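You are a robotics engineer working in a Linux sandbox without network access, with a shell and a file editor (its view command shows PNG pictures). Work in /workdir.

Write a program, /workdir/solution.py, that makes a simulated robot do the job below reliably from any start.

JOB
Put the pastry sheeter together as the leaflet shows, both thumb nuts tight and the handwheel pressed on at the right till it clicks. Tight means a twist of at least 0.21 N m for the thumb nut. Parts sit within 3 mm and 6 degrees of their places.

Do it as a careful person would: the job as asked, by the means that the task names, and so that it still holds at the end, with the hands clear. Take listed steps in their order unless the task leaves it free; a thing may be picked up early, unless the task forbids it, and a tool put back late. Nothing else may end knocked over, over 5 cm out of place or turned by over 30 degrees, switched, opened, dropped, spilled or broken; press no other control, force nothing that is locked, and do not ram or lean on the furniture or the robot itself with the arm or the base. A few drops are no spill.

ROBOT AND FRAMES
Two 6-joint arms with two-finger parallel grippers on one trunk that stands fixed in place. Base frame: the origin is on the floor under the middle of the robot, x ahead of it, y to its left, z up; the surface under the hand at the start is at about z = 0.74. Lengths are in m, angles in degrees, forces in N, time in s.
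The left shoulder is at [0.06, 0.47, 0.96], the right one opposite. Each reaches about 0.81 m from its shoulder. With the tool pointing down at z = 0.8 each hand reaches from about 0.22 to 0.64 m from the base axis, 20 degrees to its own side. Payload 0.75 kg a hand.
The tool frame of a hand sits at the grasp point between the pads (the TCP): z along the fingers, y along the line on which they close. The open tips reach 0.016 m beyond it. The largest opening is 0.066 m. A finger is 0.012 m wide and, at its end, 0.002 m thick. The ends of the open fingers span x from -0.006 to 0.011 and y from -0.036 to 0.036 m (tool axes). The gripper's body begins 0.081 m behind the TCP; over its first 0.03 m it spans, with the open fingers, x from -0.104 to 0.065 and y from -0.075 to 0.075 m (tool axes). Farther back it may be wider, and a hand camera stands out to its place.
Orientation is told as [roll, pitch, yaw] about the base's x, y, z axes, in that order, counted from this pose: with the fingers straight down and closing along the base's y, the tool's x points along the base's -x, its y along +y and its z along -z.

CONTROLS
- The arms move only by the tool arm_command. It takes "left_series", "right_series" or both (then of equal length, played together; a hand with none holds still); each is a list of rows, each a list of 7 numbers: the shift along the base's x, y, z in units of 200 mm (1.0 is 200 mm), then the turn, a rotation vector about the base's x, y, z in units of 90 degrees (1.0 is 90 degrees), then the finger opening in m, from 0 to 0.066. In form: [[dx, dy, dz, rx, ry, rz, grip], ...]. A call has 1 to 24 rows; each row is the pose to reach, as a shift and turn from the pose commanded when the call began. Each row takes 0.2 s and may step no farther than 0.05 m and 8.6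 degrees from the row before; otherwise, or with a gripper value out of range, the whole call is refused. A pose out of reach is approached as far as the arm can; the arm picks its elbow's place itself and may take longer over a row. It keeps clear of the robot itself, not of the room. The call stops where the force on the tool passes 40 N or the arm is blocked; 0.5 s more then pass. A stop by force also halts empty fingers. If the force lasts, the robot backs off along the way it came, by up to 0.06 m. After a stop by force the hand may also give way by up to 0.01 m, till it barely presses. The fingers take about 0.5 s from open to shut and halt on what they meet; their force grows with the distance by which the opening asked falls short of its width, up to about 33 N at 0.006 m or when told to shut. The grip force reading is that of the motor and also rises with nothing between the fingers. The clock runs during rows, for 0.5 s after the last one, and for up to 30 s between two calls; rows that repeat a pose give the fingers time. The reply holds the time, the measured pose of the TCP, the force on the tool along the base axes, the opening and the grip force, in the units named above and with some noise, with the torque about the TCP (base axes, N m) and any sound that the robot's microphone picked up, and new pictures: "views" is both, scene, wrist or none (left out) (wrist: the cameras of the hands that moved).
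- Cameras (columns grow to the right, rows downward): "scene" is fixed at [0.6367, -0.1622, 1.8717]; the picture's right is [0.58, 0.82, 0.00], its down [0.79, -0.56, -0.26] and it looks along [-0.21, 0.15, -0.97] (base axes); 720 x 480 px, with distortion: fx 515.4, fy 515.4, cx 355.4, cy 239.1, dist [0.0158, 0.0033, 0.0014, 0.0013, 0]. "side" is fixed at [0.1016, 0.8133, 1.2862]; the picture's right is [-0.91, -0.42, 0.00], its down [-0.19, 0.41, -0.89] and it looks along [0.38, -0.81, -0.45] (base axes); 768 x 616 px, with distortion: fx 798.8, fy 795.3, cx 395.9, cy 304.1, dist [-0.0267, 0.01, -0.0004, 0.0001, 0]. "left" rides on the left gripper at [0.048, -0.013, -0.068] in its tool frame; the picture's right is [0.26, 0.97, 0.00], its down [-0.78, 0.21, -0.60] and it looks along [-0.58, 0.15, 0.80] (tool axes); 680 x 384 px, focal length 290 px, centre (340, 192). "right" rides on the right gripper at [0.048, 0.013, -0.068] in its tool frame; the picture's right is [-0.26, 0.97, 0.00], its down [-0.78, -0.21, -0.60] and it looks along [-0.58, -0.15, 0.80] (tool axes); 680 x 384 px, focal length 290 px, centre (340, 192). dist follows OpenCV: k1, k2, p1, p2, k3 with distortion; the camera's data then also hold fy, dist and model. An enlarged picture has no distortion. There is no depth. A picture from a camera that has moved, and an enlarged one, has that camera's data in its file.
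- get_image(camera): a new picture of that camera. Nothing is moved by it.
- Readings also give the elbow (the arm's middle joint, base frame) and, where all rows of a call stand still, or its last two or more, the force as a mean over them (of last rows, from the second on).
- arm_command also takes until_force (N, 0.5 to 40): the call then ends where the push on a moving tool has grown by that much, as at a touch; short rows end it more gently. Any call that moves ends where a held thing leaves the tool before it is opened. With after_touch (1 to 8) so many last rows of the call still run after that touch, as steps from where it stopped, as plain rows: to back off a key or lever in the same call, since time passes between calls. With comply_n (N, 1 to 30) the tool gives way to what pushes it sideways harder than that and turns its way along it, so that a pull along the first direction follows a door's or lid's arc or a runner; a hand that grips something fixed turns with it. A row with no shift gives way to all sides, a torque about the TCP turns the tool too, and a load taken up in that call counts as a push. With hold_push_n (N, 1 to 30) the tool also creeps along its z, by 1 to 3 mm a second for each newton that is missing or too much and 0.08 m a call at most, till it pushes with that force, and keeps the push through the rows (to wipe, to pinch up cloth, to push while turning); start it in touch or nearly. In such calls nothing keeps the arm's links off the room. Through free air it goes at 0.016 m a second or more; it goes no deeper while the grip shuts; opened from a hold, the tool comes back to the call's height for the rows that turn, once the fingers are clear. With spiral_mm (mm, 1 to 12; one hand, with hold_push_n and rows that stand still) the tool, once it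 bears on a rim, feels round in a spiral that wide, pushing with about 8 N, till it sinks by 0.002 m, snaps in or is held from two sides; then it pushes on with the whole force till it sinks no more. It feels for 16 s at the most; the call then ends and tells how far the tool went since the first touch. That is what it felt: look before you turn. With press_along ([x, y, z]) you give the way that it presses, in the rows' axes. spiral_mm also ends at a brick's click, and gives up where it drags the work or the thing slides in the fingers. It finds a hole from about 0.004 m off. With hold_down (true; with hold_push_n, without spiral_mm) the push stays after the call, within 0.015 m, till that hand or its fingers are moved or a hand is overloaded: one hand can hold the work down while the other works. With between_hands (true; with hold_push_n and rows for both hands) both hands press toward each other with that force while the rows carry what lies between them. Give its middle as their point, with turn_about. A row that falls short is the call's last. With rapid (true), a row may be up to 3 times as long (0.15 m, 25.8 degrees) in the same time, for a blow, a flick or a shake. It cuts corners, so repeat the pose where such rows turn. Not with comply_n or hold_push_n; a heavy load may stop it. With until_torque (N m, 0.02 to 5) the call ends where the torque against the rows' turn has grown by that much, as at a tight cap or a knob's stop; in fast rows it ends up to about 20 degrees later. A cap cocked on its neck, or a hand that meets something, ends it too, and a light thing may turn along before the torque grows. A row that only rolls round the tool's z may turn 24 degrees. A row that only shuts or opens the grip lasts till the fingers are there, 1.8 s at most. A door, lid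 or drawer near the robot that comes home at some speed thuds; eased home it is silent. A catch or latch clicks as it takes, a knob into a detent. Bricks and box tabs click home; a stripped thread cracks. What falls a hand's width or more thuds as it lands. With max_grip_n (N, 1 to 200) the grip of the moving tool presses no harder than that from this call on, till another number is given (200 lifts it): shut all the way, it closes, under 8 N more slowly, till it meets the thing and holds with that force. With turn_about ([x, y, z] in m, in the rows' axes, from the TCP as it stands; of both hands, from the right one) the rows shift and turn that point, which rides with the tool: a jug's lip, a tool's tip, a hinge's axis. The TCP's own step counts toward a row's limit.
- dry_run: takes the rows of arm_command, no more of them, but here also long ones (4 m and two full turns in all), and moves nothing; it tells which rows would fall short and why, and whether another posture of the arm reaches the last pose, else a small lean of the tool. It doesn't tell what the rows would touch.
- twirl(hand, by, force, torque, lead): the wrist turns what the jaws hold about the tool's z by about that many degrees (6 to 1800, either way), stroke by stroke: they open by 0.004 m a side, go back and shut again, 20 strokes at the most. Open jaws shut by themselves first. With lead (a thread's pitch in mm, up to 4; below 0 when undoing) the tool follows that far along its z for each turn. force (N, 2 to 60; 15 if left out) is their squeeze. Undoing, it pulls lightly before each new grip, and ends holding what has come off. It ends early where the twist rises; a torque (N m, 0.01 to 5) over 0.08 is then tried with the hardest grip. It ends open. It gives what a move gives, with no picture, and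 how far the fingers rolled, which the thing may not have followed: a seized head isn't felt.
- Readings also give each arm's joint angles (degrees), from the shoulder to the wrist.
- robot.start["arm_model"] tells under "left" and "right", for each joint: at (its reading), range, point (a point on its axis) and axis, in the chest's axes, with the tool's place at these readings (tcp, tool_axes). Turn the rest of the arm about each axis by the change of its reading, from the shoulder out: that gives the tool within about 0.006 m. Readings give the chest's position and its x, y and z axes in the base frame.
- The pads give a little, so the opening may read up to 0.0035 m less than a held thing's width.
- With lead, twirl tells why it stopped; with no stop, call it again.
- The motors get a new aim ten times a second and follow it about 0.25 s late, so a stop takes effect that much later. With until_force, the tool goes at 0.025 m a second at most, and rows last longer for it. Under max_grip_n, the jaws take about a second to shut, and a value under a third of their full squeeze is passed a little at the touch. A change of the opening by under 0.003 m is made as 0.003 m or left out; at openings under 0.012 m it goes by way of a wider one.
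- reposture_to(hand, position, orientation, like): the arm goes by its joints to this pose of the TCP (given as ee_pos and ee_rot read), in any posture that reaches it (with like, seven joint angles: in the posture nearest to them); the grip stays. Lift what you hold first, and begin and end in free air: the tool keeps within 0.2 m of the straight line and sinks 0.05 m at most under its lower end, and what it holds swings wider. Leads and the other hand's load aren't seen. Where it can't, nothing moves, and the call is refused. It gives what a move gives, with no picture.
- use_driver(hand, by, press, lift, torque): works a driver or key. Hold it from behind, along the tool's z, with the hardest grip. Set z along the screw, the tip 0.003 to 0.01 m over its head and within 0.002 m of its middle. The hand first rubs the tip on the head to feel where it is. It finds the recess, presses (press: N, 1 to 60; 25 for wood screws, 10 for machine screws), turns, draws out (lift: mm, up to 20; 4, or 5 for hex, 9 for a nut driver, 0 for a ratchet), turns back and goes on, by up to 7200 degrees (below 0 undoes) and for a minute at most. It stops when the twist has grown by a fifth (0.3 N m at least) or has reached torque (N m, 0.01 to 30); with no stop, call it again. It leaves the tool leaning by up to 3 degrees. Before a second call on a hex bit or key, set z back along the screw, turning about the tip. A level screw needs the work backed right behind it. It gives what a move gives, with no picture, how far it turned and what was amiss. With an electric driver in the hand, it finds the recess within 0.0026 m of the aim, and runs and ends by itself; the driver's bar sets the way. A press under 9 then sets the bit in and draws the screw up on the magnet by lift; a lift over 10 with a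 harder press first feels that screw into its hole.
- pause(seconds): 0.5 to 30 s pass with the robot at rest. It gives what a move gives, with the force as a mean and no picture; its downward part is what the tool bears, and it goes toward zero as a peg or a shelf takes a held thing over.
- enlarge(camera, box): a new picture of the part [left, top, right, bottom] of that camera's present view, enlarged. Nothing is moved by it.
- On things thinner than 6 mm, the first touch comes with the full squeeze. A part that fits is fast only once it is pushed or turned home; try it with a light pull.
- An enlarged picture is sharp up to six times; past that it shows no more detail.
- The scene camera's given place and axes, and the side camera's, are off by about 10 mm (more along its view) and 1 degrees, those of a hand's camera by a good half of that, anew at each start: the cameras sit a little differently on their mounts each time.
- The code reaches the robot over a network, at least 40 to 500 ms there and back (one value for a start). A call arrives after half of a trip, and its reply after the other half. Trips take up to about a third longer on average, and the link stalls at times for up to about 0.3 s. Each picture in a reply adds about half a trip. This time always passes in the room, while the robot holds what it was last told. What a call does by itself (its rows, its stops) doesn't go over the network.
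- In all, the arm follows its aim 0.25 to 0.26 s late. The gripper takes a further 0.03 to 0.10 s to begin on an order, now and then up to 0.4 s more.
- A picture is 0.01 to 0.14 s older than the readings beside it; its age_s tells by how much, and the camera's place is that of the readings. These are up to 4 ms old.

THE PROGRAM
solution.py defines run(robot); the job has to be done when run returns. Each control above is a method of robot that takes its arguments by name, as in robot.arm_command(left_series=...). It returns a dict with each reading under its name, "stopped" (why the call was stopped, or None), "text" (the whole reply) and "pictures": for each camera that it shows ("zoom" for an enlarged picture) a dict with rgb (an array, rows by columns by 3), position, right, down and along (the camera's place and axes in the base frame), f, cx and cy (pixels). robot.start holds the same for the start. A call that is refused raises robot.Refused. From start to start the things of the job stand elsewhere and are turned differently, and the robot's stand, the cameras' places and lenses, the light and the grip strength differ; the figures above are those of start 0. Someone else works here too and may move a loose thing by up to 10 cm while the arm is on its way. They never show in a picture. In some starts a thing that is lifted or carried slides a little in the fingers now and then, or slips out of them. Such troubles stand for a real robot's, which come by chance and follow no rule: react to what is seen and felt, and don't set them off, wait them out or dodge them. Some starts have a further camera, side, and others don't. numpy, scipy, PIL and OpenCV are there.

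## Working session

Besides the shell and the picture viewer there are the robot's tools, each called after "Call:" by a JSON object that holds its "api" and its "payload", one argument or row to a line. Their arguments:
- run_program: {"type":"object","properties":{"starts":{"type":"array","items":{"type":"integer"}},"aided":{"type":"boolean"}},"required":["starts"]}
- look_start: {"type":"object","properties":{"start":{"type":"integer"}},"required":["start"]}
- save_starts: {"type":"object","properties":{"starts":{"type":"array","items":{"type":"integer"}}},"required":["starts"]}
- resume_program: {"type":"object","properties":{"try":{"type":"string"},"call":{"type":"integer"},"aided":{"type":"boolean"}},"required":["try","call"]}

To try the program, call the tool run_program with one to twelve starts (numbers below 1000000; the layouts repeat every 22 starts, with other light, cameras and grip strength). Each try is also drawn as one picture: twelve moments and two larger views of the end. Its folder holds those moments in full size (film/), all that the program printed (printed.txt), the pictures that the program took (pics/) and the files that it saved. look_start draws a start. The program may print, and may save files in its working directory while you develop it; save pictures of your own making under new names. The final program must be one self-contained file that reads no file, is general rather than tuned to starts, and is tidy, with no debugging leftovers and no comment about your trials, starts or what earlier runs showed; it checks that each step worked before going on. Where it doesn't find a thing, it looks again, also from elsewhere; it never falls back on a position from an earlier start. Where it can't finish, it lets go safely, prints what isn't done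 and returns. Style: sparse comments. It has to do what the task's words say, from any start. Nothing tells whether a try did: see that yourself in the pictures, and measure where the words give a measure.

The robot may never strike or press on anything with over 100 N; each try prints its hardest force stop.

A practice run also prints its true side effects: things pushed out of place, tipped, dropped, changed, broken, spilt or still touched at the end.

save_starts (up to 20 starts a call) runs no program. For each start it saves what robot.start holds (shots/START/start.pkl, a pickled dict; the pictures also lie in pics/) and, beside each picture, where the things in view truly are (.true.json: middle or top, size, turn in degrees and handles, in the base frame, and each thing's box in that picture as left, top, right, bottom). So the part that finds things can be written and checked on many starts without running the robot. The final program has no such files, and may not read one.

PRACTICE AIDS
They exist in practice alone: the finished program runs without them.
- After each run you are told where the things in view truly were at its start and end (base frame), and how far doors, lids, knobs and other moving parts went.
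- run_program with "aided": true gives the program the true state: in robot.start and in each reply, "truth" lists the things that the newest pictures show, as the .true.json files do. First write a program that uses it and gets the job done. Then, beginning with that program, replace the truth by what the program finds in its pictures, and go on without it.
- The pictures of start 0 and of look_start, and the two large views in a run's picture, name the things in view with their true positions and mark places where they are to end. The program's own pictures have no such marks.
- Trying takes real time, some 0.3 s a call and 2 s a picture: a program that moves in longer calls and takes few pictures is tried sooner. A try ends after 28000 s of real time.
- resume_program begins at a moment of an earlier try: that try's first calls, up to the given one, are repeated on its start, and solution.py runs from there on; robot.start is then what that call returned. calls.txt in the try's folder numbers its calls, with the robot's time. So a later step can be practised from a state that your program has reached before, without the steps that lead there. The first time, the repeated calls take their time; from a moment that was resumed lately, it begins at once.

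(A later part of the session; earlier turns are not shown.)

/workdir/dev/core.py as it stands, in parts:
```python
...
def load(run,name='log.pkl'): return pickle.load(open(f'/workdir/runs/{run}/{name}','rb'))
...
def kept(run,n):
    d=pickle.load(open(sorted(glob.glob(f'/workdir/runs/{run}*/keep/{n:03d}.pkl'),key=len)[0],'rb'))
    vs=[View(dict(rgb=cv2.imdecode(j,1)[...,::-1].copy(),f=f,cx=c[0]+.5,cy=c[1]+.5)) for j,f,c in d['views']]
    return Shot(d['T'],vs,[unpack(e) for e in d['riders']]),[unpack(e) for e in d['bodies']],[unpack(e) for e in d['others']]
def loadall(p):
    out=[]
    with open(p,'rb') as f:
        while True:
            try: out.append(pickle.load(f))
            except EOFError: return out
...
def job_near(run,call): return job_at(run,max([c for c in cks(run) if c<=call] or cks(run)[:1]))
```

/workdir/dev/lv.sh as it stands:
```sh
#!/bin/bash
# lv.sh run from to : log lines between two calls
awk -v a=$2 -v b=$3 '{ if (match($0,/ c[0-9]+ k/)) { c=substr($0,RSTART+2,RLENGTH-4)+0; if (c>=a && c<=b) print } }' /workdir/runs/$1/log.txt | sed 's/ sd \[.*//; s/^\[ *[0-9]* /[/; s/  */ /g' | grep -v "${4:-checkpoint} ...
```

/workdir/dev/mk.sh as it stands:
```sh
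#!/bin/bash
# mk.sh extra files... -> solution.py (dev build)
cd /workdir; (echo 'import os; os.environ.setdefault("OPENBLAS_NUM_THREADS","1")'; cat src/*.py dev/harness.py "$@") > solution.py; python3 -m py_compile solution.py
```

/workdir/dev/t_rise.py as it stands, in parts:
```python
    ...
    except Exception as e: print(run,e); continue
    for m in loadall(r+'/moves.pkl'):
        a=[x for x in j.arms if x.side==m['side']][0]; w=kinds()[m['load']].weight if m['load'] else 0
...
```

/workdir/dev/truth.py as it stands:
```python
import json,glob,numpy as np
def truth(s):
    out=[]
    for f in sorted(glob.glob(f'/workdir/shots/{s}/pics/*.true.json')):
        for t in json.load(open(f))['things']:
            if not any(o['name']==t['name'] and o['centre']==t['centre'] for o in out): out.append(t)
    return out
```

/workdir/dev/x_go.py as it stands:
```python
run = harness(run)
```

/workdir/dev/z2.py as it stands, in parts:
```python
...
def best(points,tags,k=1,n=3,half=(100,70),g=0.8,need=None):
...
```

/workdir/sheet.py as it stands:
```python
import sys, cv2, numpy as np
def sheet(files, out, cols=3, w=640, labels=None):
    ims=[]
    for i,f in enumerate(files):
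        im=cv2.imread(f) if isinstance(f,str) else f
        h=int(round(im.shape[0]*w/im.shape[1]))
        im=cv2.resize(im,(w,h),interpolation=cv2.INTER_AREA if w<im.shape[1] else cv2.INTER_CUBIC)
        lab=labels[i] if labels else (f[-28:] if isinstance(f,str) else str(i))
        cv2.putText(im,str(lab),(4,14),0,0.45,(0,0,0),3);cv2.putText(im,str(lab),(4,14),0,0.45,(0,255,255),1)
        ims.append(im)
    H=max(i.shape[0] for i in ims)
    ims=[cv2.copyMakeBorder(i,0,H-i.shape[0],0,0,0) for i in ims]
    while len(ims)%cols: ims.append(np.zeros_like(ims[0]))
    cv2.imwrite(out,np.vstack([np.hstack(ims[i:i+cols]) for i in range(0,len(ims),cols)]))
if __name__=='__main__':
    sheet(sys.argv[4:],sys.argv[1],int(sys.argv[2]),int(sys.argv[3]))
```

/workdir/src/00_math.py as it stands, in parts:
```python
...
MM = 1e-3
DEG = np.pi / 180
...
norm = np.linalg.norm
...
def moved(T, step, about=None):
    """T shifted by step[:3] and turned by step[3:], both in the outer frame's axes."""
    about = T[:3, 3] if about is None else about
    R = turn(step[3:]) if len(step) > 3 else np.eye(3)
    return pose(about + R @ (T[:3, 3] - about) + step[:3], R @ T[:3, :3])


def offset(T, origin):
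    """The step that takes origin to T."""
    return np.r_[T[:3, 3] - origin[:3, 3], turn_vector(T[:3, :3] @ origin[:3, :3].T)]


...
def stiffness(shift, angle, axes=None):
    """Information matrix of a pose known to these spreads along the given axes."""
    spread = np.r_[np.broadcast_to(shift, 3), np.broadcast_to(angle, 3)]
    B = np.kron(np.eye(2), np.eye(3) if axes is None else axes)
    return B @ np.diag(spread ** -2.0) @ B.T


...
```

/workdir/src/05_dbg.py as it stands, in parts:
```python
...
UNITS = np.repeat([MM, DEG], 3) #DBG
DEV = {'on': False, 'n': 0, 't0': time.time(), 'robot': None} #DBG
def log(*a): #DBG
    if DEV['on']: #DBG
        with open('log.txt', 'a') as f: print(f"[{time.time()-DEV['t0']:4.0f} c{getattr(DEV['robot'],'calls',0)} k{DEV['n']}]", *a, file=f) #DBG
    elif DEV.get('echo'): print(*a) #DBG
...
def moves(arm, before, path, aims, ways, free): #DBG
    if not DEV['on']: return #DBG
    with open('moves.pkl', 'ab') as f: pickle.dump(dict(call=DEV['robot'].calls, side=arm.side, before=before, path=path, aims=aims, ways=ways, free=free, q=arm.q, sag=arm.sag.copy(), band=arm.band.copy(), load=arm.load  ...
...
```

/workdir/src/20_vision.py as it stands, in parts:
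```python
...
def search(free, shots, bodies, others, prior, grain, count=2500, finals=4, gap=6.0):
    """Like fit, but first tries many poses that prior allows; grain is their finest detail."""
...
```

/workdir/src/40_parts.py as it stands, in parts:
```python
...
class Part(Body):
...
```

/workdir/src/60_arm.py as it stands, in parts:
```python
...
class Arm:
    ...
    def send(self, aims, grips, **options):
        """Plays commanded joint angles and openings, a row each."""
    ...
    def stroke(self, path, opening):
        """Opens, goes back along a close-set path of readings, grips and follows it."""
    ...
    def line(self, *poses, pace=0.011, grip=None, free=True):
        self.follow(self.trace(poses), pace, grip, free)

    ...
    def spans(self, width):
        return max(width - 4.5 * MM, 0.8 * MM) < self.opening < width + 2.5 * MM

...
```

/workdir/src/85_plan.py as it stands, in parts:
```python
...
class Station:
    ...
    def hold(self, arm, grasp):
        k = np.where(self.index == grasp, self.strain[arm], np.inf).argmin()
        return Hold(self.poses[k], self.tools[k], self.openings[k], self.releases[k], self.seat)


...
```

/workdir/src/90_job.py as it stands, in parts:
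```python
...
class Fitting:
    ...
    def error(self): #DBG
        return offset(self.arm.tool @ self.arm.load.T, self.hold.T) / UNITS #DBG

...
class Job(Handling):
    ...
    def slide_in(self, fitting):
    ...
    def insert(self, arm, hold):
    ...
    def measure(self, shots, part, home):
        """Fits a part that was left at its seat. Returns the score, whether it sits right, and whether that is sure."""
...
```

```bash
cd /workdir && for s in 137 138 142 148 150 151 136; do echo "--- $s"; grep -B9 -m1 'inspect flour pan' runs/035_start$s/log.txt | grep -v above | sed 's/^\[ *[0-9]* /[/; s/  */ /g' | cut -c1-190; grep -B30 -m1 'inspect flour pan' runs/035_start$s/log.txt | grep 'feel' | sed 's/^\[ *[0-9]* /[/; s/  */ /g' | cut -c1-190; done
```

```text
--- 137
[c92 k41] sight right wrong 0.7 score 0.82 n 112 [-0.58 -0.72 -0.7 -0.1 0.02 -0.25]
[c93 k42] feel 0.88 n 230 slip 1 [-0.02 0.05 0.07 -0.12 -0.05 0.01] sway [ 0.35 0.1 -0.6 0.15 0.12 -0.04] sd [0.12 0.16 0.67 0.22 0.29 0.12]
[c96 k44] peck [ 0.18 0.25 -0.43 0.44 -0.31 -0.15]
[c98 k44] feel 0.86 n 217 slip 1 [-0.03 -0.05 -0.03 -0.07 0.05 -0.12] sway [ 0.62 0.05 -0.19 0.1 0.05 -0.06] sd [0.13 0.18 0.7 0.22 0.29 0.13]
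[c99 k46] down 0 [-0. -3.07 1.86 0.08 -0.55 -0.18]
[c104 k46] sight right wrong 0.6 score 0.82 n 599 [-0.58 -0.98 -0.34 -0. -0.1 -0.19]
[c104 k47] inspect flour pan 0.92 n 284 [-0.06 -1.71 0.13 -0.7 -0.45 -0.31] sd [0.18 0.58 0.27 0.49 0.3 0.21]
[c79 k34] feel 0.75 n 127 slip 1 [ 0.27 0.46 0.66 0.14 -0. 0.12] sway [0. 0. 0. 0. 0. 0.] sd [0.12 0.49 0.17 0.28 0.39 0.16]
[c84 k37] feel 0.84 n 260 slip 1 [-0.54 -0.21 0.41 -0.15 -0.17 0.02] sway [-0.57 0.55 -1.49 0.18 0.12 -0.14] sd [0.13 0.16 0.64 0.2 0.28 0.13]
[c89 k39] feel 0.84 n 260 slip 1 [ 0.14 -0.07 0.02 -0.08 -0.01 -0.01] sway [ 0.1 -0.31 -0.56 -0.08 0.08 -0.11] sd [0.12 0.16 0.64 0.21 0.28 0.11]
[c93 k42] feel 0.88 n 230 slip 1 [-0.02 0.05 0.07 -0.12 -0.05 0.01] sway [ 0.35 0.1 -0.6 0.15 0.12 -0.04] sd [0.12 0.16 0.67 0.22 0.29 0.12]
[c98 k44] feel 0.86 n 217 slip 1 [-0.03 -0.05 -0.03 -0.07 0.05 -0.12] sway [ 0.62 0.05 -0.19 0.1 0.05 -0.06] sd [0.13 0.18 0.7 0.22 0.29 0.13]
--- 138
[c89 k38] peck [ 1.47 0.1 115.39 0.14 -0.49 0.3 ]
[c91 k38] feel 0.80 n 142 slip 1 [ 0.02 -0.05 0.1 0.06 -0.05 0. ] sway [ 0. -0. -0. 0. -0. 0.] sd [0.82 1.99 0.82 0.3 0.31 0.3 ]
[c93 k40] sight right wrong 0.7 score 0.90 n 141 [ 0.02 -1.75 0.48 -0.07 -0.08 -0.06]
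[c94 k41] feel 0.86 n 142 slip 1 [ 0.01 0.06 -0.06 0.02 0.04 0.03] sway [ 0. -0. -0. 0. -0. 0.] sd [0.82 1.99 0.82 0.3 0.31 0.3 ]
[c95 k43] peck [ 0.83 0.34 0.41 -0. -0.18 0.1 ]
[c97 k43] feel 0.86 n 142 slip 1 [ 0. 0.01 -0. -0. -0. 0.01] sway [ 0. -0. -0. -0. -0. -0.] sd [0.82 1.99 0.82 0.3 0.31 0.3 ]
[c98 k45] down 0 [-0.75 1.72 0.63 0.09 0.03 0.14]
[c103 k45] sight right wrong 0.7 score 0.86 n 529 [ 0.44 -1.22 1.02 -0.13 -0.01 -0.07]
[c103 k46] inspect flour pan 0.91 n 277 [-0.97 1.86 0.87 0.11 0.46 -0.09] sd [0.16 0.53 0.28 0.48 0.33 0.24]
[c82 k33] feel 0.78 n 142 slip 1 [ 0.19 0.62 0.61 -0.32 -0.32 0.42] sway [0. 0. 0. 0. 0. 0.] sd [0.15 0.63 0.21 0.37 0.34 0.28]
[c87 k36] feel 0.79 n 144 slip 1 [ 0.01 -0.09 0.03 0.11 -0.04 0. ] sway [ 0.26 0. 0.07 0.01 -0.01 -0.02] sd [0.43 1.99 0.8 0.3 0.3 0.29]
[c91 k38] feel 0.80 n 142 slip 1 [ 0.02 -0.05 0.1 0.06 -0.05 0. ] sway [ 0. -0. -0. 0. -0. 0.] sd [0.82 1.99 0.82 0.3 0.31 0.3 ]
[c94 k41] feel 0.86 n 142 slip 1 [ 0.01 0.06 -0.06 0.02 0.04 0.03] sway [ 0. -0. -0. 0. -0. 0.] sd [0.82 1.99 0.82 0.3 0.31 0.3 ]
[c97 k43] feel 0.86 n 142 slip 1 [ 0. 0.01 -0. -0. -0. 0.01] sway [ 0. -0. -0. -0. -0. -0.] sd [0.82 1.99 0.82 0.3 0.31 0.3 ]
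--- 142
[c92 k43] peck [ 0.58 2.56 3.82 0.73 -0.34 0.22]
[c94 k43] feel 0.77 n 166 slip 1 [-0.07 -0.03 -0.01 0.11 0.03 0.02] sway [ 0.22 -0.02 -0.06 0.02 0.18 0.01] sd [0.32 0.13 0.72 0.3 0.3 0.19]
[c99 k45] peck [ 0.9 -1.16 2.55 0.24 -0.5 0.19]
[c101 k45] feel 0.76 n 182 slip 1 [ 0.15 -0.01 0.01 0.06 0.01 -0.01] sway [-0.16 0.03 -0.48 -0.01 0.13 0.01] sd [0.31 0.11 0.71 0.3 0.3 0.18]
[c102 k47] down 0 [ 0.36 -1.31 2.18 -0.03 0.04 0.11]
[c106 k47] sight right wrong 0.7 score 0.86 n 216 [ 0.33 0.46 1.55 -0.04 0.28 -0.21]
[c106 k48] inspect flour pan 0.84 n 105 [-0.89 -0. 0.64 0.31 -0.68 0.08] sd [0.48 1. 0.75 1.19 0.74 0.61]
[c77 k33] feel 0.84 n 95 slip 1 [ 0.22 -0.46 -0.36 -0.19 0.14 -0.31] sway [0. 0. 0. 0. 0. 0.] sd [0.13 0.62 0.26 0.49 0.55 0.23]
[c81 k36] feel 0.82 n 178 slip 1 [-0.07 0.12 -0.11 0.08 0.05 0.06] sway [ 0.7 -0.02 0.45 0. 0.19 0.04] sd [0.37 0.11 0.74 0.3 0.3 0.21]
[c85 k38] feel 0.80 n 174 slip 1 [-0.12 0.01 -0.08 0.05 0.03 -0.01] sway [-0.01 -0.03 0.05 -0.01 0.08 0.04] sd [0.36 0.12 0.75 0.29 0.3 0.19]
[c89 k41] feel 0.79 n 178 slip 1 [-0.28 -0.01 0.01 0.15 0.02 -0.03] sway [ 0.48 -0.06 -0.04 -0.07 0.18 0.13] sd [0.32 0.11 0.72 0.3 0.3 0.18]
[c94 k43] feel 0.77 n 166 slip 1 [-0.07 -0.03 -0.01 0.11 0.03 0.02] sway [ 0.22 -0.02 -0.06 0.02 0.18 0.01] sd [0.32 0.13 0.72 0.3 0.3 0.19]
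[c101 k45] feel 0.76 n 182 slip 1 [ 0.15 -0.01 0.01 0.06 0.01 -0.01] sway [-0.16 0.03 -0.48 -0.01 0.13 0.01] sd [0.31 0.11 0.71 0.3 0.3 0.18]
--- 148
[c109 k46] peck [-1.29 0.78 2.89 0.24 -0.03 -0.11]
[c112 k46] feel 0.81 n 169 slip 1 [-0.03 -0.06 -0.08 0.01 0.07 -0.05] sway [ 0. 0. 0. 0. -0. 0.] sd [0.83 1.99 0.83 0.3 0.3 0.29]
[c116 k48] sight right wrong 0.8 score 0.82 n 348 [-1.01 -1.56 -0.53 -0.05 -0.24 -0.22]
[c117 k49] feel 0.83 n 169 slip 1 [-0.02 0.03 -0.05 0.02 0.02 0. ] sway [ 0. 0. 0. -0. 0. 0.] sd [0.83 1.99 0.83 0.3 0.3 0.29]
[c118 k51] peck [ 0.47 1.46 1.46 0.32 -0.13 0.23]
[c121 k51] feel 0.82 n 169 slip 1 [-0.02 0.02 -0.09 0.08 0.05 -0.01] sway [-0. -0. -0. -0. 0. 0.] sd [0.83 1.99 0.83 0.3 0.3 0.29]
[c122 k53] down 0 [-0.97 0.23 3.67 -0.02 -0.21 -0.2 ]
[c127 k53] sight right wrong 0.8 score 0.85 n 779 [-0.29 -1.16 -0.13 -0.04 -0.08 -0.08]
[c127 k54] inspect flour pan 0.88 n 309 [-1.12 0.91 0.4 0.43 0.11 0.29] sd [0.17 0.44 0.3 0.41 0.29 0.22]
[c84 k37] feel 0.80 n 174 slip 1 [0.09 0.09 0.05 0.03 0.09 0.05] sway [-0.34 -0. -0.1 -0.01 0.02 0.03] sd [0.42 1.99 0.8 0.3 0.29 0.29]
[c91 k39] feel 0.80 n 170 slip 1 [ 0.03 -0. -0.05 0.08 0.1 0. ] sway [ 0.17 0. 0.05 0. -0.01 -0.01] sd [0.45 1.99 0.81 0.3 0.3 0.29]
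[c97 k42] feel 0.81 n 169 slip 1 [ 0. 0.02 0.02 -0.06 0.02 -0.01] sway [-0.04 -0. -0.01 -0. 0. 0. ] sd [0.62 1.99 0.82 0.3 0.3 0.29]
[c104 k44] feel 0.83 n 168 slip 1 [ 0.01 0.02 0.02 -0.02 0.01 0. ] sway [0. 0. 0. 0. 0. 0.] sd [0.83 1.99 0.83 0.3 0.3 0.29]
[c112 k46] feel 0.81 n 169 slip 1 [-0.03 -0.06 -0.08 0.01 0.07 -0.05] sway [ 0. 0. 0. 0. -0. 0.] sd [0.83 1.99 0.83 0.3 0.3 0.29]
[c117 k49] feel 0.83 n 169 slip 1 [-0.02 0.03 -0.05 0.02 0.02 0. ] sway [ 0. 0. 0. -0. 0. 0.] sd [0.83 1.99 0.83 0.3 0.3 0.29]
[c121 k51] feel 0.82 n 169 slip 1 [-0.02 0.02 -0.09 0.08 0.05 -0.01] sway [-0. -0. -0. -0. 0. 0.] sd [0.83 1.99 0.83 0.3 0.3 0.29]
--- 150
[c97 k42] sight right wrong 0.7 score 0.82 n 211 [-1.22 -1.7 1.84 -0.22 -0.2 0.03]
[c98 k43] feel 0.78 n 281 slip 1 [-0.23 0.06 0.08 -0. -0.03 0.06] sway [ 0.81 0.05 -0.23 0.01 0.18 0.01] sd [0.19 0.09 0.62 0.25 0.28 0.11]
[c102 k45] peck [ 0.77 -0.55 1.61 -0.07 -0.15 0.11]
[c105 k45] feel 0.79 n 272 slip 1 [-0.02 0.04 0. 0.02 -0.04 0.03] sway [ 0.27 0. -0.18 -0. 0.11 -0.01] sd [0.19 0.09 0.62 0.26 0.28 0.11]
[c106 k47] down 0 [-0.07 -1.78 2.68 0.24 -0.24 -0.15]
[c111 k47] sight right wrong 0.7 score 0.83 n 1019 [-0.52 -1.91 2.08 -0.04 -0.02 0.13]
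[c111 k48] inspect flour pan 0.91 n 304 [ 0.24 -1.03 0.34 -0.84 -0.5 -0.48] sd [0.31 0.68 0.33 0.41 0.25 0.37]
[c80 k35] feel 0.80 n 165 slip 1 [ 0.7 0.09 1.34 -0.18 -0.43 0.29] sway [0. 0. 0. 0. 0. 0.] sd [0.15 0.62 0.16 0.28 0.25 0.23]
[c86 k38] feel 0.78 n 291 slip 1 [-0.56 -0.01 0.02 0.01 0.16 -0.03] sway [-0.18 0.11 0.61 -0.16 0.16 -0.13] sd [0.18 0.07 0.51 0.24 0.27 0.11]
[c93 k40] feel 0.81 n 310 slip 1 [-0.23 0.02 0.15 -0.01 -0. -0.02] sway [ 0.37 0.05 0.3 -0.15 0.15 -0.05] sd [0.18 0.07 0.52 0.24 0.27 0.11]
[c98 k43] feel 0.78 n 281 slip 1 [-0.23 0.06 0.08 -0. -0.03 0.06] sway [ 0.81 0.05 -0.23 0.01 0.18 0.01] sd [0.19 0.09 0.62 0.25 0.28 0.11]
[c105 k45] feel 0.79 n 272 slip 1 [-0.02 0.04 0. 0.02 -0.04 0.03] sway [ 0.27 0. -0.18 -0. 0.11 -0.01] sd [0.19 0.09 0.62 0.26 0.28 0.11]
--- 151
[c94 k40] sight right wrong 0.8 score 0.83 n 242 [ 0.11 -0.49 1.37 0.02 -0.06 -0.1 ]
[c95 k41] feel 0.87 n 390 slip 1 [ 0.19 0.05 0.01 -0.08 0.05 -0.03] sway [-0.01 -0.13 -0.76 0.05 0.14 -0.01] sd [0.14 0.06 0.47 0.25 0.21 0.07]
[c97 k43] peck [-0.29 0.07 0.6 0.13 -0.16 -0.01]
[c100 k43] feel 0.87 n 387 slip 1 [ 0.02 0.01 -0.02 -0.02 -0.01 -0.01] sway [-0.15 0.01 -1.14 0.08 0.13 -0.03] sd [0.14 0.06 0.49 0.25 0.21 0.07]
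[c101 k45] down 0 [-0.35 0.9 4.39 0.07 -0.5 0.08]
[c102 k45] down 5 [ 0.04 -1.28 -1.63 0.02 -0.12 -0.04]
[c107 k45] sight right wrong 0.8 score 0.82 n 693 [-0.1 -1.49 1.48 0.1 -0.15 0.02]
[c107 k46] inspect flour pan 0.92 n 301 [ 0.17 -1.52 0.6 -0.38 -0.16 0.04] sd [0.17 0.5 0.29 0.44 0.31 0.19]
[c80 k33] feel 0.86 n 185 slip 1 [-0.08 0.41 1.35 -0.76 -0.77 0.27] sway [0. 0. 0. 0. 0. 0.] sd [0.16 0.43 0.14 0.27 0.26 0.11]
[c86 k36] feel 0.88 n 422 slip 1 [-0.46 -0.07 0.17 0.07 0.1 0.07] sway [-0.08 0.59 -0.79 -0.02 0.09 -0.21] sd [0.13 0.05 0.38 0.23 0.18 0.07]
[c91 k38] feel 0.88 n 414 slip 1 [-0.03 -0.03 0.06 0.02 -0.01 0. ] sway [-0.01 0.12 -0.08 0.03 0.13 -0.04] sd [0.13 0.05 0.4 0.24 0.19 0.07]
[c95 k41] feel 0.87 n 390 slip 1 [ 0.19 0.05 0.01 -0.08 0.05 -0.03] sway [-0.01 -0.13 -0.76 0.05 0.14 -0.01] sd [0.14 0.06 0.47 0.25 0.21 0.07]
[c100 k43] feel 0.87 n 387 slip 1 [ 0.02 0.01 -0.02 -0.02 -0.01 -0.01] sway [-0.15 0.01 -1.14 0.08 0.13 -0.03] sd [0.14 0.06 0.49 0.25 0.21 0.07]
--- 136
[c93 k39] peck [ 0.25 -0.62 113.44 -0.21 0.17 -0.09]
[c95 k39] feel 0.88 n 436 slip 1 [-0. -0.05 0.04 0.1 -0.04 0.01] sway [-0.03 0.03 -0.01 0. 0.01 -0.08] sd [0.37 0.11 0.76 0.3 0.3 0.22]
[c97 k41] sight right wrong 0.7 score 0.87 n 387 [-0.8 0.68 2.45 0.04 -0.16 -0.02]
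[c98 k42] feel 0.84 n 432 slip 1 [-0.07 -0.02 0.1 0.03 0.12 0.01] sway [-0.12 -0.49 -0.06 -0.02 0.05 0.04] sd [0.36 0.12 0.77 0.3 0.31 0.22]
[c99 k44] peck [-0.85 0.25 0.66 0.18 -0.13 0.11]
[c101 k44] feel 0.83 n 426 slip 1 [0.1 0. 0.02 0.03 0.16 0.02] sway [ 0.18 -0.14 0.05 -0. 0. -0.04] sd [0.37 0.12 0.77 0.3 0.31 0.23]
[c102 k46] down 0 [-0.76 -0.3 0.63 0.15 -0.31 0.08]
[c107 k46] sight right wrong 0.7 score 0.83 n 1198 [-0.58 0.79 2.48 -0.01 -0.13 -0.05]
[c107 k47] inspect flour pan 0.92 n 361 [-0.67 0.14 1.21 0.55 -0.22 0.25] sd [0.11 0.38 0.23 0.35 0.51 0.06]
[c81 k33] feel 0.86 n 380 slip 1 [-0.33 -0.01 0.63 -0.04 0.13 0.03] sway [0. 0. 0. 0. 0. 0.] sd [0.09 0.35 0.16 0.19 0.36 0.07]
[c91 k37] feel 0.91 n 436 slip 1 [-0.23 -0.1 0.13 -0.02 0.01 -0.24] sway [-0.68 -0.55 -0.31 -0.03 0.02 0. ] sd [0.38 0.11 0.76 0.3 0.3 0.22]
[c95 k39] feel 0.88 n 436 slip 1 [-0. -0.05 0.04 0.1 -0.04 0.01] sway [-0.03 0.03 -0.01 0. 0.01 -0.08] sd [0.37 0.11 0.76 0.3 0.3 0.22]
[c98 k42] feel 0.84 n 432 slip 1 [-0.07 -0.02 0.1 0.03 0.12 0.01] sway [-0.12 -0.49 -0.06 -0.02 0.05 0.04] sd [0.36 0.12 0.77 0.3 0.31 0.22]
[c101 k44] feel 0.83 n 426 slip 1 [0.1 0. 0.02 0.03 0.16 0.02] sway [ 0.18 -0.14 0.05 -0. 0. -0.04] sd [0.37 0.12 0.77 0.3 0.31 0.23]
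```

```bash
cd /workdir && dev/lv.sh 035_start150 112 150 'checkpoint\|above' 170; cat dev/core.py | head -90
```

```text
[c112 k49] sheeter 0.84 -> 0.85 n 1197 [ 0.08 -0.09 -0. -0. -0. 0.02]
[c112 k50] plan left lower bearing: left g30 w21 cost 3.2 via 0 [1.3, 1.8] tilt [45, 45] open 34 rel 2 
[c117 k50] recheck lower bearing 0.71 0.71 n 617 p=[-187.4 227.6 -1. ] r=[ 0.2 0.6 65.7] by [-0.48 2.05 -0.91]
[c117 k50] lying 0.71 rank 1.86 vs 1.87 p=[-187.4 227.6 -1. ] r=[ 0.2 0.6 65.7]
[c119 k51] at grasp [-0.73 -0.27 0.2 -0.17 0.17 -0.14]
[c120 k51] shut 20.3 of 20.7 force 32.2 [-0.85 0.45 -0.2 0.04 0.15 -0.28]
[c123 k51] feel 0.82 n 797 slip 1 [-0.66 0.11 0.65 0.21 -0.83 0.1 ] sway [0. 0. 0. 0. 0. 0.]
[c123 k52] == left lower bearing
[c124 k52] sheeter 0.81 -> 0.81 n 1662 [ 0.06 -0.05 -0. -0. -0. 0.02]
[c124 k53] plan left lower bearing: left g240 w21 cost 1.8 via 0 [1.8] tilt [44] open 34 rel 2 
[c125 k53] ! arm_command stopped in row 5 (left hand): the held thing left the tool; the commanded pose is now the measured one []
[c125 k53] TROUBLE the left arm was stopped: stopped in row 5 (left hand): the held thing left the tool; the commanded pose is now the measured one
[c125 k53] == left lower bearing
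[c127 k53] sheeter 0.81 -> 0.81 n 1662 [ 0.07 -0.05 -0. -0. -0. 0.01]
[c128 k54] adrift [ 0.27 1.05 -1.85 0.93 1.51 0.38]
[c131 k54] overview 0.80
[c132 k56] examine scene lying [-164. 232. 8.] [('lower bearing', 0.77)] p=[-162.8 230.6 -0.1] r=[-1.2 -0.5 65.1]
[c132 k56] plan left lower bearing: left g30 w21 cost 3.5 via 0 [1.6, 1.8] tilt [45, 45] open 34 rel 2 
[c135 k56] recheck lower bearing 0.68 0.68 n 594 p=[-163.8 232.8 -1.3] r=[ 0.1 0.5 65.2] by [-0.66 2.09 -1.19]
[c135 k56] lying 0.67 rank 1.75 vs 1.77 p=[-163.8 232.7 -1.3] r=[ 0.2 0.5 65.2]
[c135 k56] tumbled 0.68 rank 1.76 vs 1.77 p=[-163.8 232.8 -1.3] r=[ 0.3 0.6 65.2]
[c137 k57] at grasp [-1.02 0.82 -1.33 0.37 0.25 -0.31]
[c138 k57] shut 20.3 of 20.7 force 32.7 [-1.24 1.59 -1.74 0.33 0.19 -0.19]
[c141 k57] feel 0.82 n 800 slip 1 [-0.5 0.14 0.22 -0.09 -0.7 0.09] sway [0. 0. 0. 0. 0. 0.]
[c141 k58] == left lower bearing
[c142 k58] sheeter 0.81 -> 0.81 n 1663 [-0.02 0.02 -0. -0. 0. 0.01]
[c142 k59] plan left lower bearing: left g240 w21 cost 1.8 via 0 [1.8] tilt [45] open 34 rel 2 
[c145 k59] sight left wrong 0.6 score 0.79 n 330 [-1.81 -0.42 0.58 -0.23 -0.13 0.18]
[c145 k60] feel 0.78 n 469 slip 1 [-0.03 0. 0.1 -0.12 -0.1 0.05] sway [0. 0. 0. 0. 0. 0.]
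[c148 k61] peck [ 0.21 0.26 88.64 -0.14 -0.03 0.2 ]
[c149 k61] down 0 [ 0.17 -0.4 1.32 0.09 0.03 -0.04]
import os,glob,sys,pickle,time,json
sys.path.insert(0,'/workdir'); sys.path.insert(0,'/workdir/dev')
for _f in sorted(glob.glob('/workdir/'+os.environ.get('SRC','src')+'/*.py')):
    exec(compile(open(_f).read(),_f,'exec'))
from sheet import sheet
np.set_printoptions(suppress=True,precision=2,linewidth=170)
def load(run,name='log.pkl'): return pickle.load(open(f'/workdir/runs/{run}/{name}','rb'))
def draw(shot,view,bodies,others=(),up=1,gap=3,gamma=0.8,crop=None,reach=0.6*MM):
    im=(255*(view.rgb[...,::-1]/255.)**gamma).astype(np.uint8)
    im=cv2.resize(im,None,fx=up,fy=up,interpolation=cv2.INTER_CUBIC)
    one=Shot(shot.T,[view],shot.riders); allp=[]
    for b in bodies:
        P,t=one.visible(view,b,others,gap)
        if not len(P): continue
        m=Matches(one,view,b,P,t,reach); s=m.support(); allp.append(m.uv)
        for (u,v),q in zip((m.uv+0.5)*up-0.5,s):
            cv2.circle(im,(int(round(u*16)),int(round(v*16))),int(8*up**.5),(0,255,0) if q>0.4 else (255,0,255),-1,cv2.LINE_AA,4)
    if crop is not None and allp:
        p=np.vstack(allp)*up; lo=np.maximum(p.min(0)-crop,0).astype(int); hi=(p.max(0)+crop).astype(int)
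        im=im[lo[1]:hi[1],lo[0]:hi[0]]
    return im
from truth import truth
def start(s): return pickle.load(open(f'/workdir/shots/{s}/start.pkl','rb'))
def true_world(things):
    g=[t for t in things if t['name']=='finger guard'][0]; R=turn(Z*(g['yaw']+90)*DEG)
    return pose(np.r_[g['centre'][:2],0.755]+R@X*0.170,R)
_K={}
def kinds():
    if not _K: _K.update(make_kinds())
    return _K
def unpack(e):
    name,T,margin,corners=e
    if corners is not None:
        s=Shape()
        for c in corners: s.solid(c/MM)
        return Body(s.done(),T,name,margin)
    if name in kinds(): return Part(kinds()[name],T)
    return {'frame':FRAME,'mat':MAT,'holders':HOLDERS,'leaflet':LEAFLET}[name]
def kept(run,n):
    d=pickle.load(open(sorted(glob.glob(f'/workdir/runs/{run}*/keep/{n:03d}.pkl'),key=len)[0],'rb'))
    vs=[View(dict(rgb=cv2.imdecode(j,1)[...,::-1].copy(),f=f,cx=c[0]+.5,cy=c[1]+.5)) for j,f,c in d['views']]
    return Shot(d['T'],vs,[unpack(e) for e in d['riders']]),[unpack(e) for e in d['bodies']],[unpack(e) for e in d['others']]
def loadall(p):
    out=[]
    with open(p,'rb') as f:
        while True:
            try: out.append(pickle.load(f))
            except EOFError: return out
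exec(open('/workdir/dev/harness.py').read())
class NoRobot: Refused=KeyError
def job_at(run,call): return restore(NoRobot(),run,call)
def cks(run): return sorted(int(f.split('ck_')[1][:-4]) for f in glob.glob(f'/workdir/runs/{run}/ck_*.pkl'))
def job_near(run,call): return job_at(run,max([c for c in cks(run) if c<=call] or cks(run)[:1]))
```

```bash
cd /workdir && sed -n 95,261p src/20_vision.py
```

```text
        eye, back = self.T[:3, 3], inv(self.T)
        local = apply(inv(body.T), eye)
        near = max(norm(local - body.shape.centre) - 0.6 * body.shape.radius, 0.06)
        P, t, probe = body.shape.outline(local, body.shape.spacing * view.f / near / gap)
        C = apply(back @ body.T, P)
        uv = view.project(C)
        keep = (C[:, 2] > 0.02) & view.contains(uv)
        for other in self.views:
            if other.f > 1.4 * view.f:
                keep &= ~other.contains(other.project(C), 12)
        t = t @ body.T[:3, :3].T
        P = apply(body.T, P)
        keep &= np.abs((unit(P - eye) * t).sum(1)) < 0.97
        P, t, probe = P[keep], t[keep], probe[keep]
        keep = ~body.shape.hides(local, probe, -0.06 * MM)
        P, t = P[keep], t[keep]
        for other in list(others) + self.covers():
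            if other is not body and len(P):
                keep = ~other.hides(eye, P)
                P, t = P[keep], t[keep]
        return P, t


class Matches:
    """Model points of one view and body with the image edges found beside them."""

    def __init__(self, shot, view, body, P, t, reach):
        self.shot, self.view, self.body = shot, view, body
        self.local = apply(inv(body.T), P)
        back = inv(shot.T)
        C = apply(back, P)
        self.uv = view.project(C)
        tangent = unit(view.project(apply(back, P + 1e-4 * t)) - self.uv)
        self.normal = tangent[:, ::-1] * [1, -1]
        self.pixel = C[:, 2] / view.f
        self.reach = np.maximum(max(reach, 3 * body.shape.rough) / self.pixel, 2.5)
        self.found, self.weight = view.edges_near(self.uv, self.normal, self.reach)

    def residuals(self):
        """World points, offsets to the found edges, and pixels per metre of point motion."""
        P = apply(self.body.T, self.local)
        C = apply(inv(self.shot.T), P)
        shift = ((self.view.project(C) - self.uv) * self.normal).sum(1)
        g = np.column_stack([self.normal, -(self.normal * C[:, :2]).sum(1) / C[:, 2]])
        return P, self.found - shift[:, None], g @ self.shot.T[:3, :3].T * (self.view.f / C[:, 2:])

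    def support(self):
        _, r, _ = self.residuals()
        spread = np.hypot(0.9, self.body.shape.rough / self.pixel)[:, None]
        return (np.minimum(self.weight * 1.7, 1) * np.exp(-0.5 * (r / spread) ** 2)).max(1)


def match(shots, bodies, others, reach, gap=6.0):
    found = []
    for shot in shots:
        for view in shot.views:
            for body in bodies:
                P, t = shot.visible(view, body, others, gap)
                if len(P):
                    found.append(Matches(shot, view, body, P, t, reach))
    return found


class Fit:
    """Quality of a pose: the share of edge points confirmed, their number and the pose's information."""

    def __init__(self, T, matches, information):
        support = np.concatenate([m.support() for m in matches] + [np.zeros(0)])
        self.T, self.count, self.information = T, len(support), information
        self.score, self.evidence = support.sum() / (len(support) + 10), (support - 0.4).sum()


def fit(free, shots, bodies, others, reach, prior, centre=None, gap=6.0):
    """Moves free, a shot or a body, until the bodies' edges lie on those in the pictures.

    reach is how far off they may be at first; prior ties the pose to centre."""
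    centre = free.T.copy() if centre is None else centre
    sign = -1 if isinstance(free, Shot) else 1
    reaches = [reach]
    while reaches[-1] > 0.7 * MM:
        reaches.append(max(reaches[-1] / 2.2, 0.6 * MM))
    matches, H = [], prior
    for reach in reaches:
        matches = match(shots, bodies, others, reach, gap if reach < 2 * MM else 1.6 * gap)
        for tight in (0.55, 0.45, 0.35, 0.3, 0.25):
            H, b = prior.copy(), prior @ offset(centre, free.T)
            for m in matches:
                P, r, g = m.residuals()
                spread = np.maximum(m.reach * tight, 0.8)[:, None]
                w = m.weight * np.exp(-0.5 * (r / spread) ** 2)
                w /= w.sum(1, keepdims=True) + 0.12
                w /= 2 + (0.25 * MM / m.pixel[:, None]) ** 2 + 0.3 * spread ** 2
                J = sign * np.hstack([g, np.cross(P - free.T[:3, 3], g)])
                H += J.T @ (J * w.sum(1)[:, None])
                b += J.T @ (w * r).sum(1)
            free.T = moved(free.T, 1.2 * np.linalg.solve(H, b))
    return Fit(free.T.copy(), matches, H)


def scatter(information, count):
    """Pose steps spread over what the information allows, the first of them zero."""
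    steps = np.random.default_rng(1).normal(size=(count, 6))
    steps[0] = 0
    return steps @ np.linalg.cholesky(np.linalg.inv(information)).T


def search(free, shots, bodies, others, prior, grain, count=2500, finals=4, gap=6.0):
    """Like fit, but first tries many poses that prior allows; grain is their finest detail."""
    centre, steps = free.T.copy(), scatter(prior, count)
    sign = -1 if isinstance(free, Shot) else 1
    seen = []
    for shot in shots:
        for view in shot.views:
            parts = [shot.visible(view, body, others, 1.3 * gap) for body in bodies]
            P, t = (np.vstack([p[i] for p in parts]) for i in (0, 1))
            if len(P) > 8:
                some = np.linspace(0, len(P) - 1, min(len(P), 220)).astype(int)
                seen.append((view, inv(shot.T), P[some], t[some], len(P)))

    def rate(steps, grain):
        R = Rotation.from_rotvec(sign * steps[:, 3:]).as_matrix()
        total = np.zeros(len(steps))
        for view, back, P, t, weight in seen:
            M = back[:3, :3] @ R
            C = (P - centre[:3, 3]) @ M.transpose(0, 2, 1) \
                + apply(back, centre[:3, 3] + sign * steps[:, :3])[:, None]
            uv = view.project(C)
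            k = int(np.clip(np.round(np.log2(grain * view.f / max(np.median(C[0, :, 2]), 0.02) / 2)), 0, 3))
            total += weight * view.agreement(uv, view.project(C[0] + 1e-4 * t @ M[0].T) - uv[0], k)
        return total / max(sum(s[-1] for s in seen), 1) - 0.002 * ((steps @ prior) * steps).sum(1)

    seeds = steps[np.argsort(-rate(steps, 2 * grain))[:3 * finals + 2]]
    for shrink in (0.35, 0.15):
        near = seeds[:, None] + steps[None, :count // 12] * shrink
        rates = rate(near.reshape(-1, 6), grain).reshape(len(seeds), -1)
        seeds = near[np.arange(len(seeds)), rates.argmax(1)]
    fits = []
    for step in [steps[0], *seeds[np.argsort(-rates.max(1))[:finals]]]:
        free.T = moved(centre, step)
        fits.append(fit(free, shots, bodies, others, 1.5 * grain, prior, centre, gap))
    best = max(fits, key=lambda f: f.score if sign < 0 else f.evidence - offset(f.T, centre) @ prior @ offset(f.T, centre))
    free.T = best.T.copy()
    detail = max(view.f / max(norm(shot.T[:3, 3] - free.T[:3, 3]), 0.02) for shot in shots for view in shot.views)
    return fit_teeth(free, shots, others, prior, centre) if sign > 0 and free.shape.fine and detail > 4000 else best


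def fit_teeth(part, shots, others, prior, centre):
    """Refines the pose of a round part by its teeth, however they are turned about its z."""
    def refit(body):
        tied = pose(centre[:3, 3], swing(body.T[:3, 2], centre[:3, 2]) @ body.T[:3, :3])
        return fit(body, shots, [body], [b for b in others if b is not part], 1 * MM, prior, tied, 4)

    spin = np.r_[0, 0, 0, part.T[:3, 2] * DEG]
    prior = np.linalg.inv(np.linalg.inv(prior) + 25 * np.outer(spin, spin))
    body = max((Body(part.shape.fine, moved(part.T, 3 * k * spin)) for k in range(5)), key=lambda b: refit(b).evidence)
    refit(body)
    best = refit(body)
    part.T = best.T = pose(best.T[:3, 3], swing(centre[:3, 2], best.T[:3, 2]) @ centre[:3, :3])
    return best


def camera_pose(picture):
    axes = np.column_stack([picture[k] for k in ('right', 'down', 'along')])
    u, _, vt = np.linalg.svd(axes)
    return pose(picture['position'], u @ vt)
```

```bash
cd /workdir/dev && cat > t_pan.py <<'E'
from core import *
import re
for run in sorted(glob.glob('/workdir/runs/035_*')):
    lines=open(run+'/log.txt').read().split('\n')
    i=[k for k,l in enumerate(lines) if 'inspect flour pan' in l][0]
    d=[l for l in lines[:i] if ' down ' in l][-1]; c=int(re.search(r' c(\d+) ',d).group(1))
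    pl=[l for l in lines[:i] if 'plan flour' in l][-1]
    ms=[m for m in loadall(run+'/moves.pkl') if m['call']==c+1]
    print(run[-3:], re.sub(r' +',' ',d[d.index('down'):])[:32], 'relax', (ms[0]['miss']/UNITS)[:3], pl[pl.index(':'):][:70])
E
python3 t_pan.py
```

```text
135 down 0 [-0.89 -1.46 1.54 -0.44 0 relax [ 0.11 -0.08 -0.  ] : right g224 w45 cost 1.2 via 0 [1.2] tilt [7] open 58 rel 0 
136 down 0 [-0.76 -0.3 0.63 0.15 -0. relax [ 0.23 -0.43 -0.08] : right g224 w45 cost 0.6 via 0 [0.6] tilt [7] open 58 rel 0 
137 down 0 [-0. -3.07 1.86 0.08 -0.5 relax [ 0.05 -0.07 -0.53] : right g224 w3 cost 3.0 via 0 [3.0] tilt [20] open 16 rel 0 
138 down 0 [-0.75 1.72 0.63 0.09 0.0 relax [ 0.01 -0.    0.11] : right g224 w3 cost 2.8 via 0 [2.8] tilt [16] open 16 rel 0 
142 down 0 [ 0.36 -1.31 2.18 -0.03 0 relax [0.49 0.04 0.39] : right g224 w3 cost 9.3 via 0 [9.3] tilt [31] open 9 rel 2 
144 down 0 [-0.76 -0.5 1.21 0.15 -0. relax [-0.05 -0.28  0.38] : right g224 w45 cost 0.6 via 0 [0.6] tilt [6] open 58 rel 0 
146 down 0 [-0.6 0.99 1.02 0.1 -0.26 relax [ 0.02 -0.1   0.1 ] : right g224 w45 cost 0.6 via 0 [0.6] tilt [7] open 58 rel 0 
147 down 0 [-0.79 0.29 0.97 0.13 -0. relax [ 0.09 -0.2  -0.2 ] : right g224 w45 cost 2.1 via 0 [2.1] tilt [6] open 58 rel 0 
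148 down 0 [-0.97 0.23 3.67 -0.02 -0 relax [-0.2   0.62 -0.8 ] : right g224 w3 cost 4.2 via 0 [4.2] tilt [31] open 9 rel 2 
149 down 0 [-0.31 -0.41 0.41 0.09 0. relax [-0.08  0.    0.04] : right g224 w45 cost 2.9 via 0 [2.9] tilt [31] open 58 rel 1 
150 down 0 [-0.07 -1.78 2.68 0.24 -0 relax [ 0.39 -0.2  -0.51] : right g224 w3 cost 9.4 via 0 [9.4] tilt [40] open 16 rel 2 
151 down 5 [ 0.04 -1.28 -1.63 0.02 - relax [-0.   0.1 -0.3] : right g224 w3 cost 3.2 via 0 [3.2] tilt [20] open 16 rel 0 
```

```bash
cd /workdir && python3 - <<'E'
import sys; sys.path.insert(0,'/workdir/dev'); from ed import sub
sub('40', '''    lean points to a guide that is taller than the one opposite. A part that goes in tilted is
    pushed by snug towards its low side."""

    def __init__(self, kind, label, T, gates, drop=0.0, short=0.0, way=-Z, turns=None, lean=0 * X, leeway=5, snug=0.0):
''', '''    lean points to a guide that is taller than the one opposite; along free there are no guides.
    A part that goes in tilted is pushed by snug towards its low side."""

    def __init__(self, kind, label, T, gates, drop=0.0, short=0.0, way=-Z, turns=None, lean=0 * X, free=0 * X,
                 leeway=5, snug=0.0):
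''')
sub('40', "self.way, self.lean, self.leeway, self.snug = way, lean * MM, leeway * DEG, snug * MM", "self.way, self.lean, self.free, self.leeway, self.snug = way, lean * MM, free, leeway * DEG, snug * MM")
sub('40', "leeway=11, snug=2),", "free=Y, leeway=11, snug=2),")
sub('90', '''            if abs(self.arm.q[0] - path[-1][0]) < 0.07 * DEG:
                break

''', '''            if abs(self.arm.q[0] - path[-1][0]) < 0.07 * DEG:
                break

    def centre(self):
        """Slides the part to the middle of a seat that leaves it free one way."""
        for _ in range(5):
            stray = offset(self.arm.tool @ self.arm.load.T, self.hold.T)[:3] * self.seat.free
            if norm(stray) > 0.5 * MM:
                self.arm.line(moved(self.arm.tool, -stray), free=False)
                log('  centre', self.error()) #DBG

''')
sub('90', '''            self.slide_in(fitting)
        except''', '''            self.slide_in(fitting)
            fitting.centre()
        except''')
sub('90', "prior = stiffness((1 + 2 * np.abs(seat.way)) * MM * scale,", "prior = stiffness((1 + 2 * np.abs(seat.way + seat.free)) * MM * scale,")
sub('90', '''        shifted = shift > (2.4 if home or seat.screwed else 4) * MM
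''', '''        shifted = shift > (2.1 if seat.free.any() else 2.4 if home or seat.screwed else 4) * MM
''')
sub('90', '''        return best.score, best.score > 0.45 and not shifted and not tilted, shift + 2 * spread < 3 * MM
''', '''        sure = shift + 2 * spread < 3 * MM and not seat.free.any()
        return best.score, best.score > 0.45 and not shifted and not tilted, sure
''')
E
cd dev && cat > t_meas.py <<'E'
from core import *
DEV['echo']=True
def go(run,ns,si,home=True):
    call=int([l for l in open(f'/workdir/runs/{run}/log.txt') if f' k{ns[0]-1}]' in l and 'inspect' in l][0].split(' c')[1].split()[0])
    job=job_near(run,call-1); seat=job.seats[si]; shots=[]
    for a in job.arms: a.load=None
    for n in ns:
        shot,b,o=kept(run,n); shots.append(shot)
        if len(shots)==1: part=Part(seat.kind,b[0].T); part.seat=seat; job.parts.append(part)
        print(run,n,job.measure(shots,part,home))
if __name__=='__main__':
    go('035_start138',[47,49,51],0); go('035_start142',[49,51,53],0); go('035_start149',[47,49],0)
    for s,n in ((137,48),(148,55),(150,49),(151,47),(136,48),(146,82)): go(f'035_start{s}',[n],0)
E
python3 t_meas.py
```

```text
 inspect flour pan 0.92 n 279 [-0.91  2.6   0.78 -0.45  0.29 -0.36] sd [0.17 0.62 0.28 0.51 0.34 0.25]
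035_start138 47 (np.float64(0.9181308361193837), False, np.False_)
 inspect flour pan 0.85 n 805 [-0.51  2.82  0.08  0.05 -0.25 -0.05] sd [0.05 0.06 0.04 0.09 0.09 0.11]
035_start138 49 (np.float64(0.85301183951495), False, np.False_)
 inspect flour pan 0.82 n 1068 [-0.5   2.82  0.04  0.05 -0.14 -0.07] sd [0.04 0.05 0.03 0.05 0.08 0.06]
035_start138 51 (np.float64(0.8194566577416893), False, False)
 inspect flour pan 0.84 n 107 [-0.89 -0.01  0.65  0.28 -0.74  0.07] sd [0.48 3.   0.74 1.17 0.73 0.59]
035_start142 49 (np.float64(0.8419812648133733), True, np.False_)
 inspect flour pan 0.84 n 550 [-0.41 -2.72 -0.24  0.13 -0.89  0.28] sd [0.12 0.1  0.08 0.16 0.1  0.22]
035_start142 51 (np.float64(0.8396007304789397), False, np.False_)
 inspect flour pan 0.84 n 1084 [-0.58 -2.69 -0.05 -0.02 -0.57  0.05] sd [0.08 0.06 0.05 0.1  0.07 0.14]
035_start142 53 (np.float64(0.8355465283512178), False, False)
 inspect flour pan 0.93 n 275 [-1.12 -1.55  1.33 -0.59 -0.66 -0.56] sd [0.17 0.32 0.46 0.57 0.29 0.2 ]
035_start149 47 (np.float64(0.9260209064220554), False, np.False_)
 inspect flour pan 0.90 n 787 [-0.5  -0.91  0.17  0.1  -0.35  0.03] sd [0.08 0.07 0.05 0.08 0.1  0.09]
035_start149 49 (np.float64(0.8975050014192427), True, False)
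 inspect flour pan 0.93 n 282 [-0.14 -2.48  0.23 -0.17 -0.29 -0.12] sd [0.18 0.67 0.28 0.55 0.31 0.23]
035_start137 48 (np.float64(0.9292379451224613), False, np.False_)
 inspect flour pan 0.88 n 309 [-1.12  1.11  0.4   0.28 -0.    0.21] sd [0.18 0.49 0.3  0.43 0.31 0.23]
035_start148 55 (np.float64(0.881389569930314), True, False)
 inspect flour pan 0.92 n 304 [ 0.12 -1.85  0.43 -0.49 -0.28 -0.16] sd [0.31 0.85 0.34 0.48 0.29 0.43]
035_start150 49 (np.float64(0.9152648045977714), True, np.False_)
 inspect flour pan 0.92 n 302 [ 0.1  -1.97  0.7  -0.11  0.01  0.15] sd [0.18 0.56 0.29 0.46 0.32 0.2 ]
035_start151 47 (np.float64(0.9209687244590598), True, np.False_)
 inspect flour pan 0.92 n 361 [-0.67  0.18  1.2   0.51 -0.21  0.25] sd [0.11 0.41 0.23 0.37 0.51 0.06]
035_start136 48 (np.float64(0.9166191266839248), True, False)
 inspect flour pan 0.88 n 372 [-0.3   0.73  1.28  0.87 -0.45  0.22] sd [0.1  0.34 0.21 0.35 0.48 0.06]
035_start146 82 (np.float64(0.8837979911051221), True, False)
```

```bash
cd /workdir && python3 - <<'E'
import sys; sys.path.insert(0,'/workdir/dev'); from ed import sub
sub('90', '''            arm.stroke(path[:-1], 0.04)
            if not arm.spans(28.5 * MM):
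''', '''            if not arm.stroke(path[:-1], 0.04) or not arm.spans(28.5 * MM):
''')
sub('60', '''        """Opens, goes back along a close-set path of readings, grips and follows it."""
''', '''        """Opens, goes back along a close-set path of readings, grips and follows it. Tells whether it got there."""
''')
sub('60', '''            grips += [grip] * (len(aims) - len(grips))
        self.send(aims, grips)
''', '''            grips += [grip] * (len(aims) - len(grips))
        try:
            self.send(aims, grips)
        except Trouble:
            return False
        return True
''')
E
dev/mk.sh dev/x_go.py
```

```text
(no output)
```

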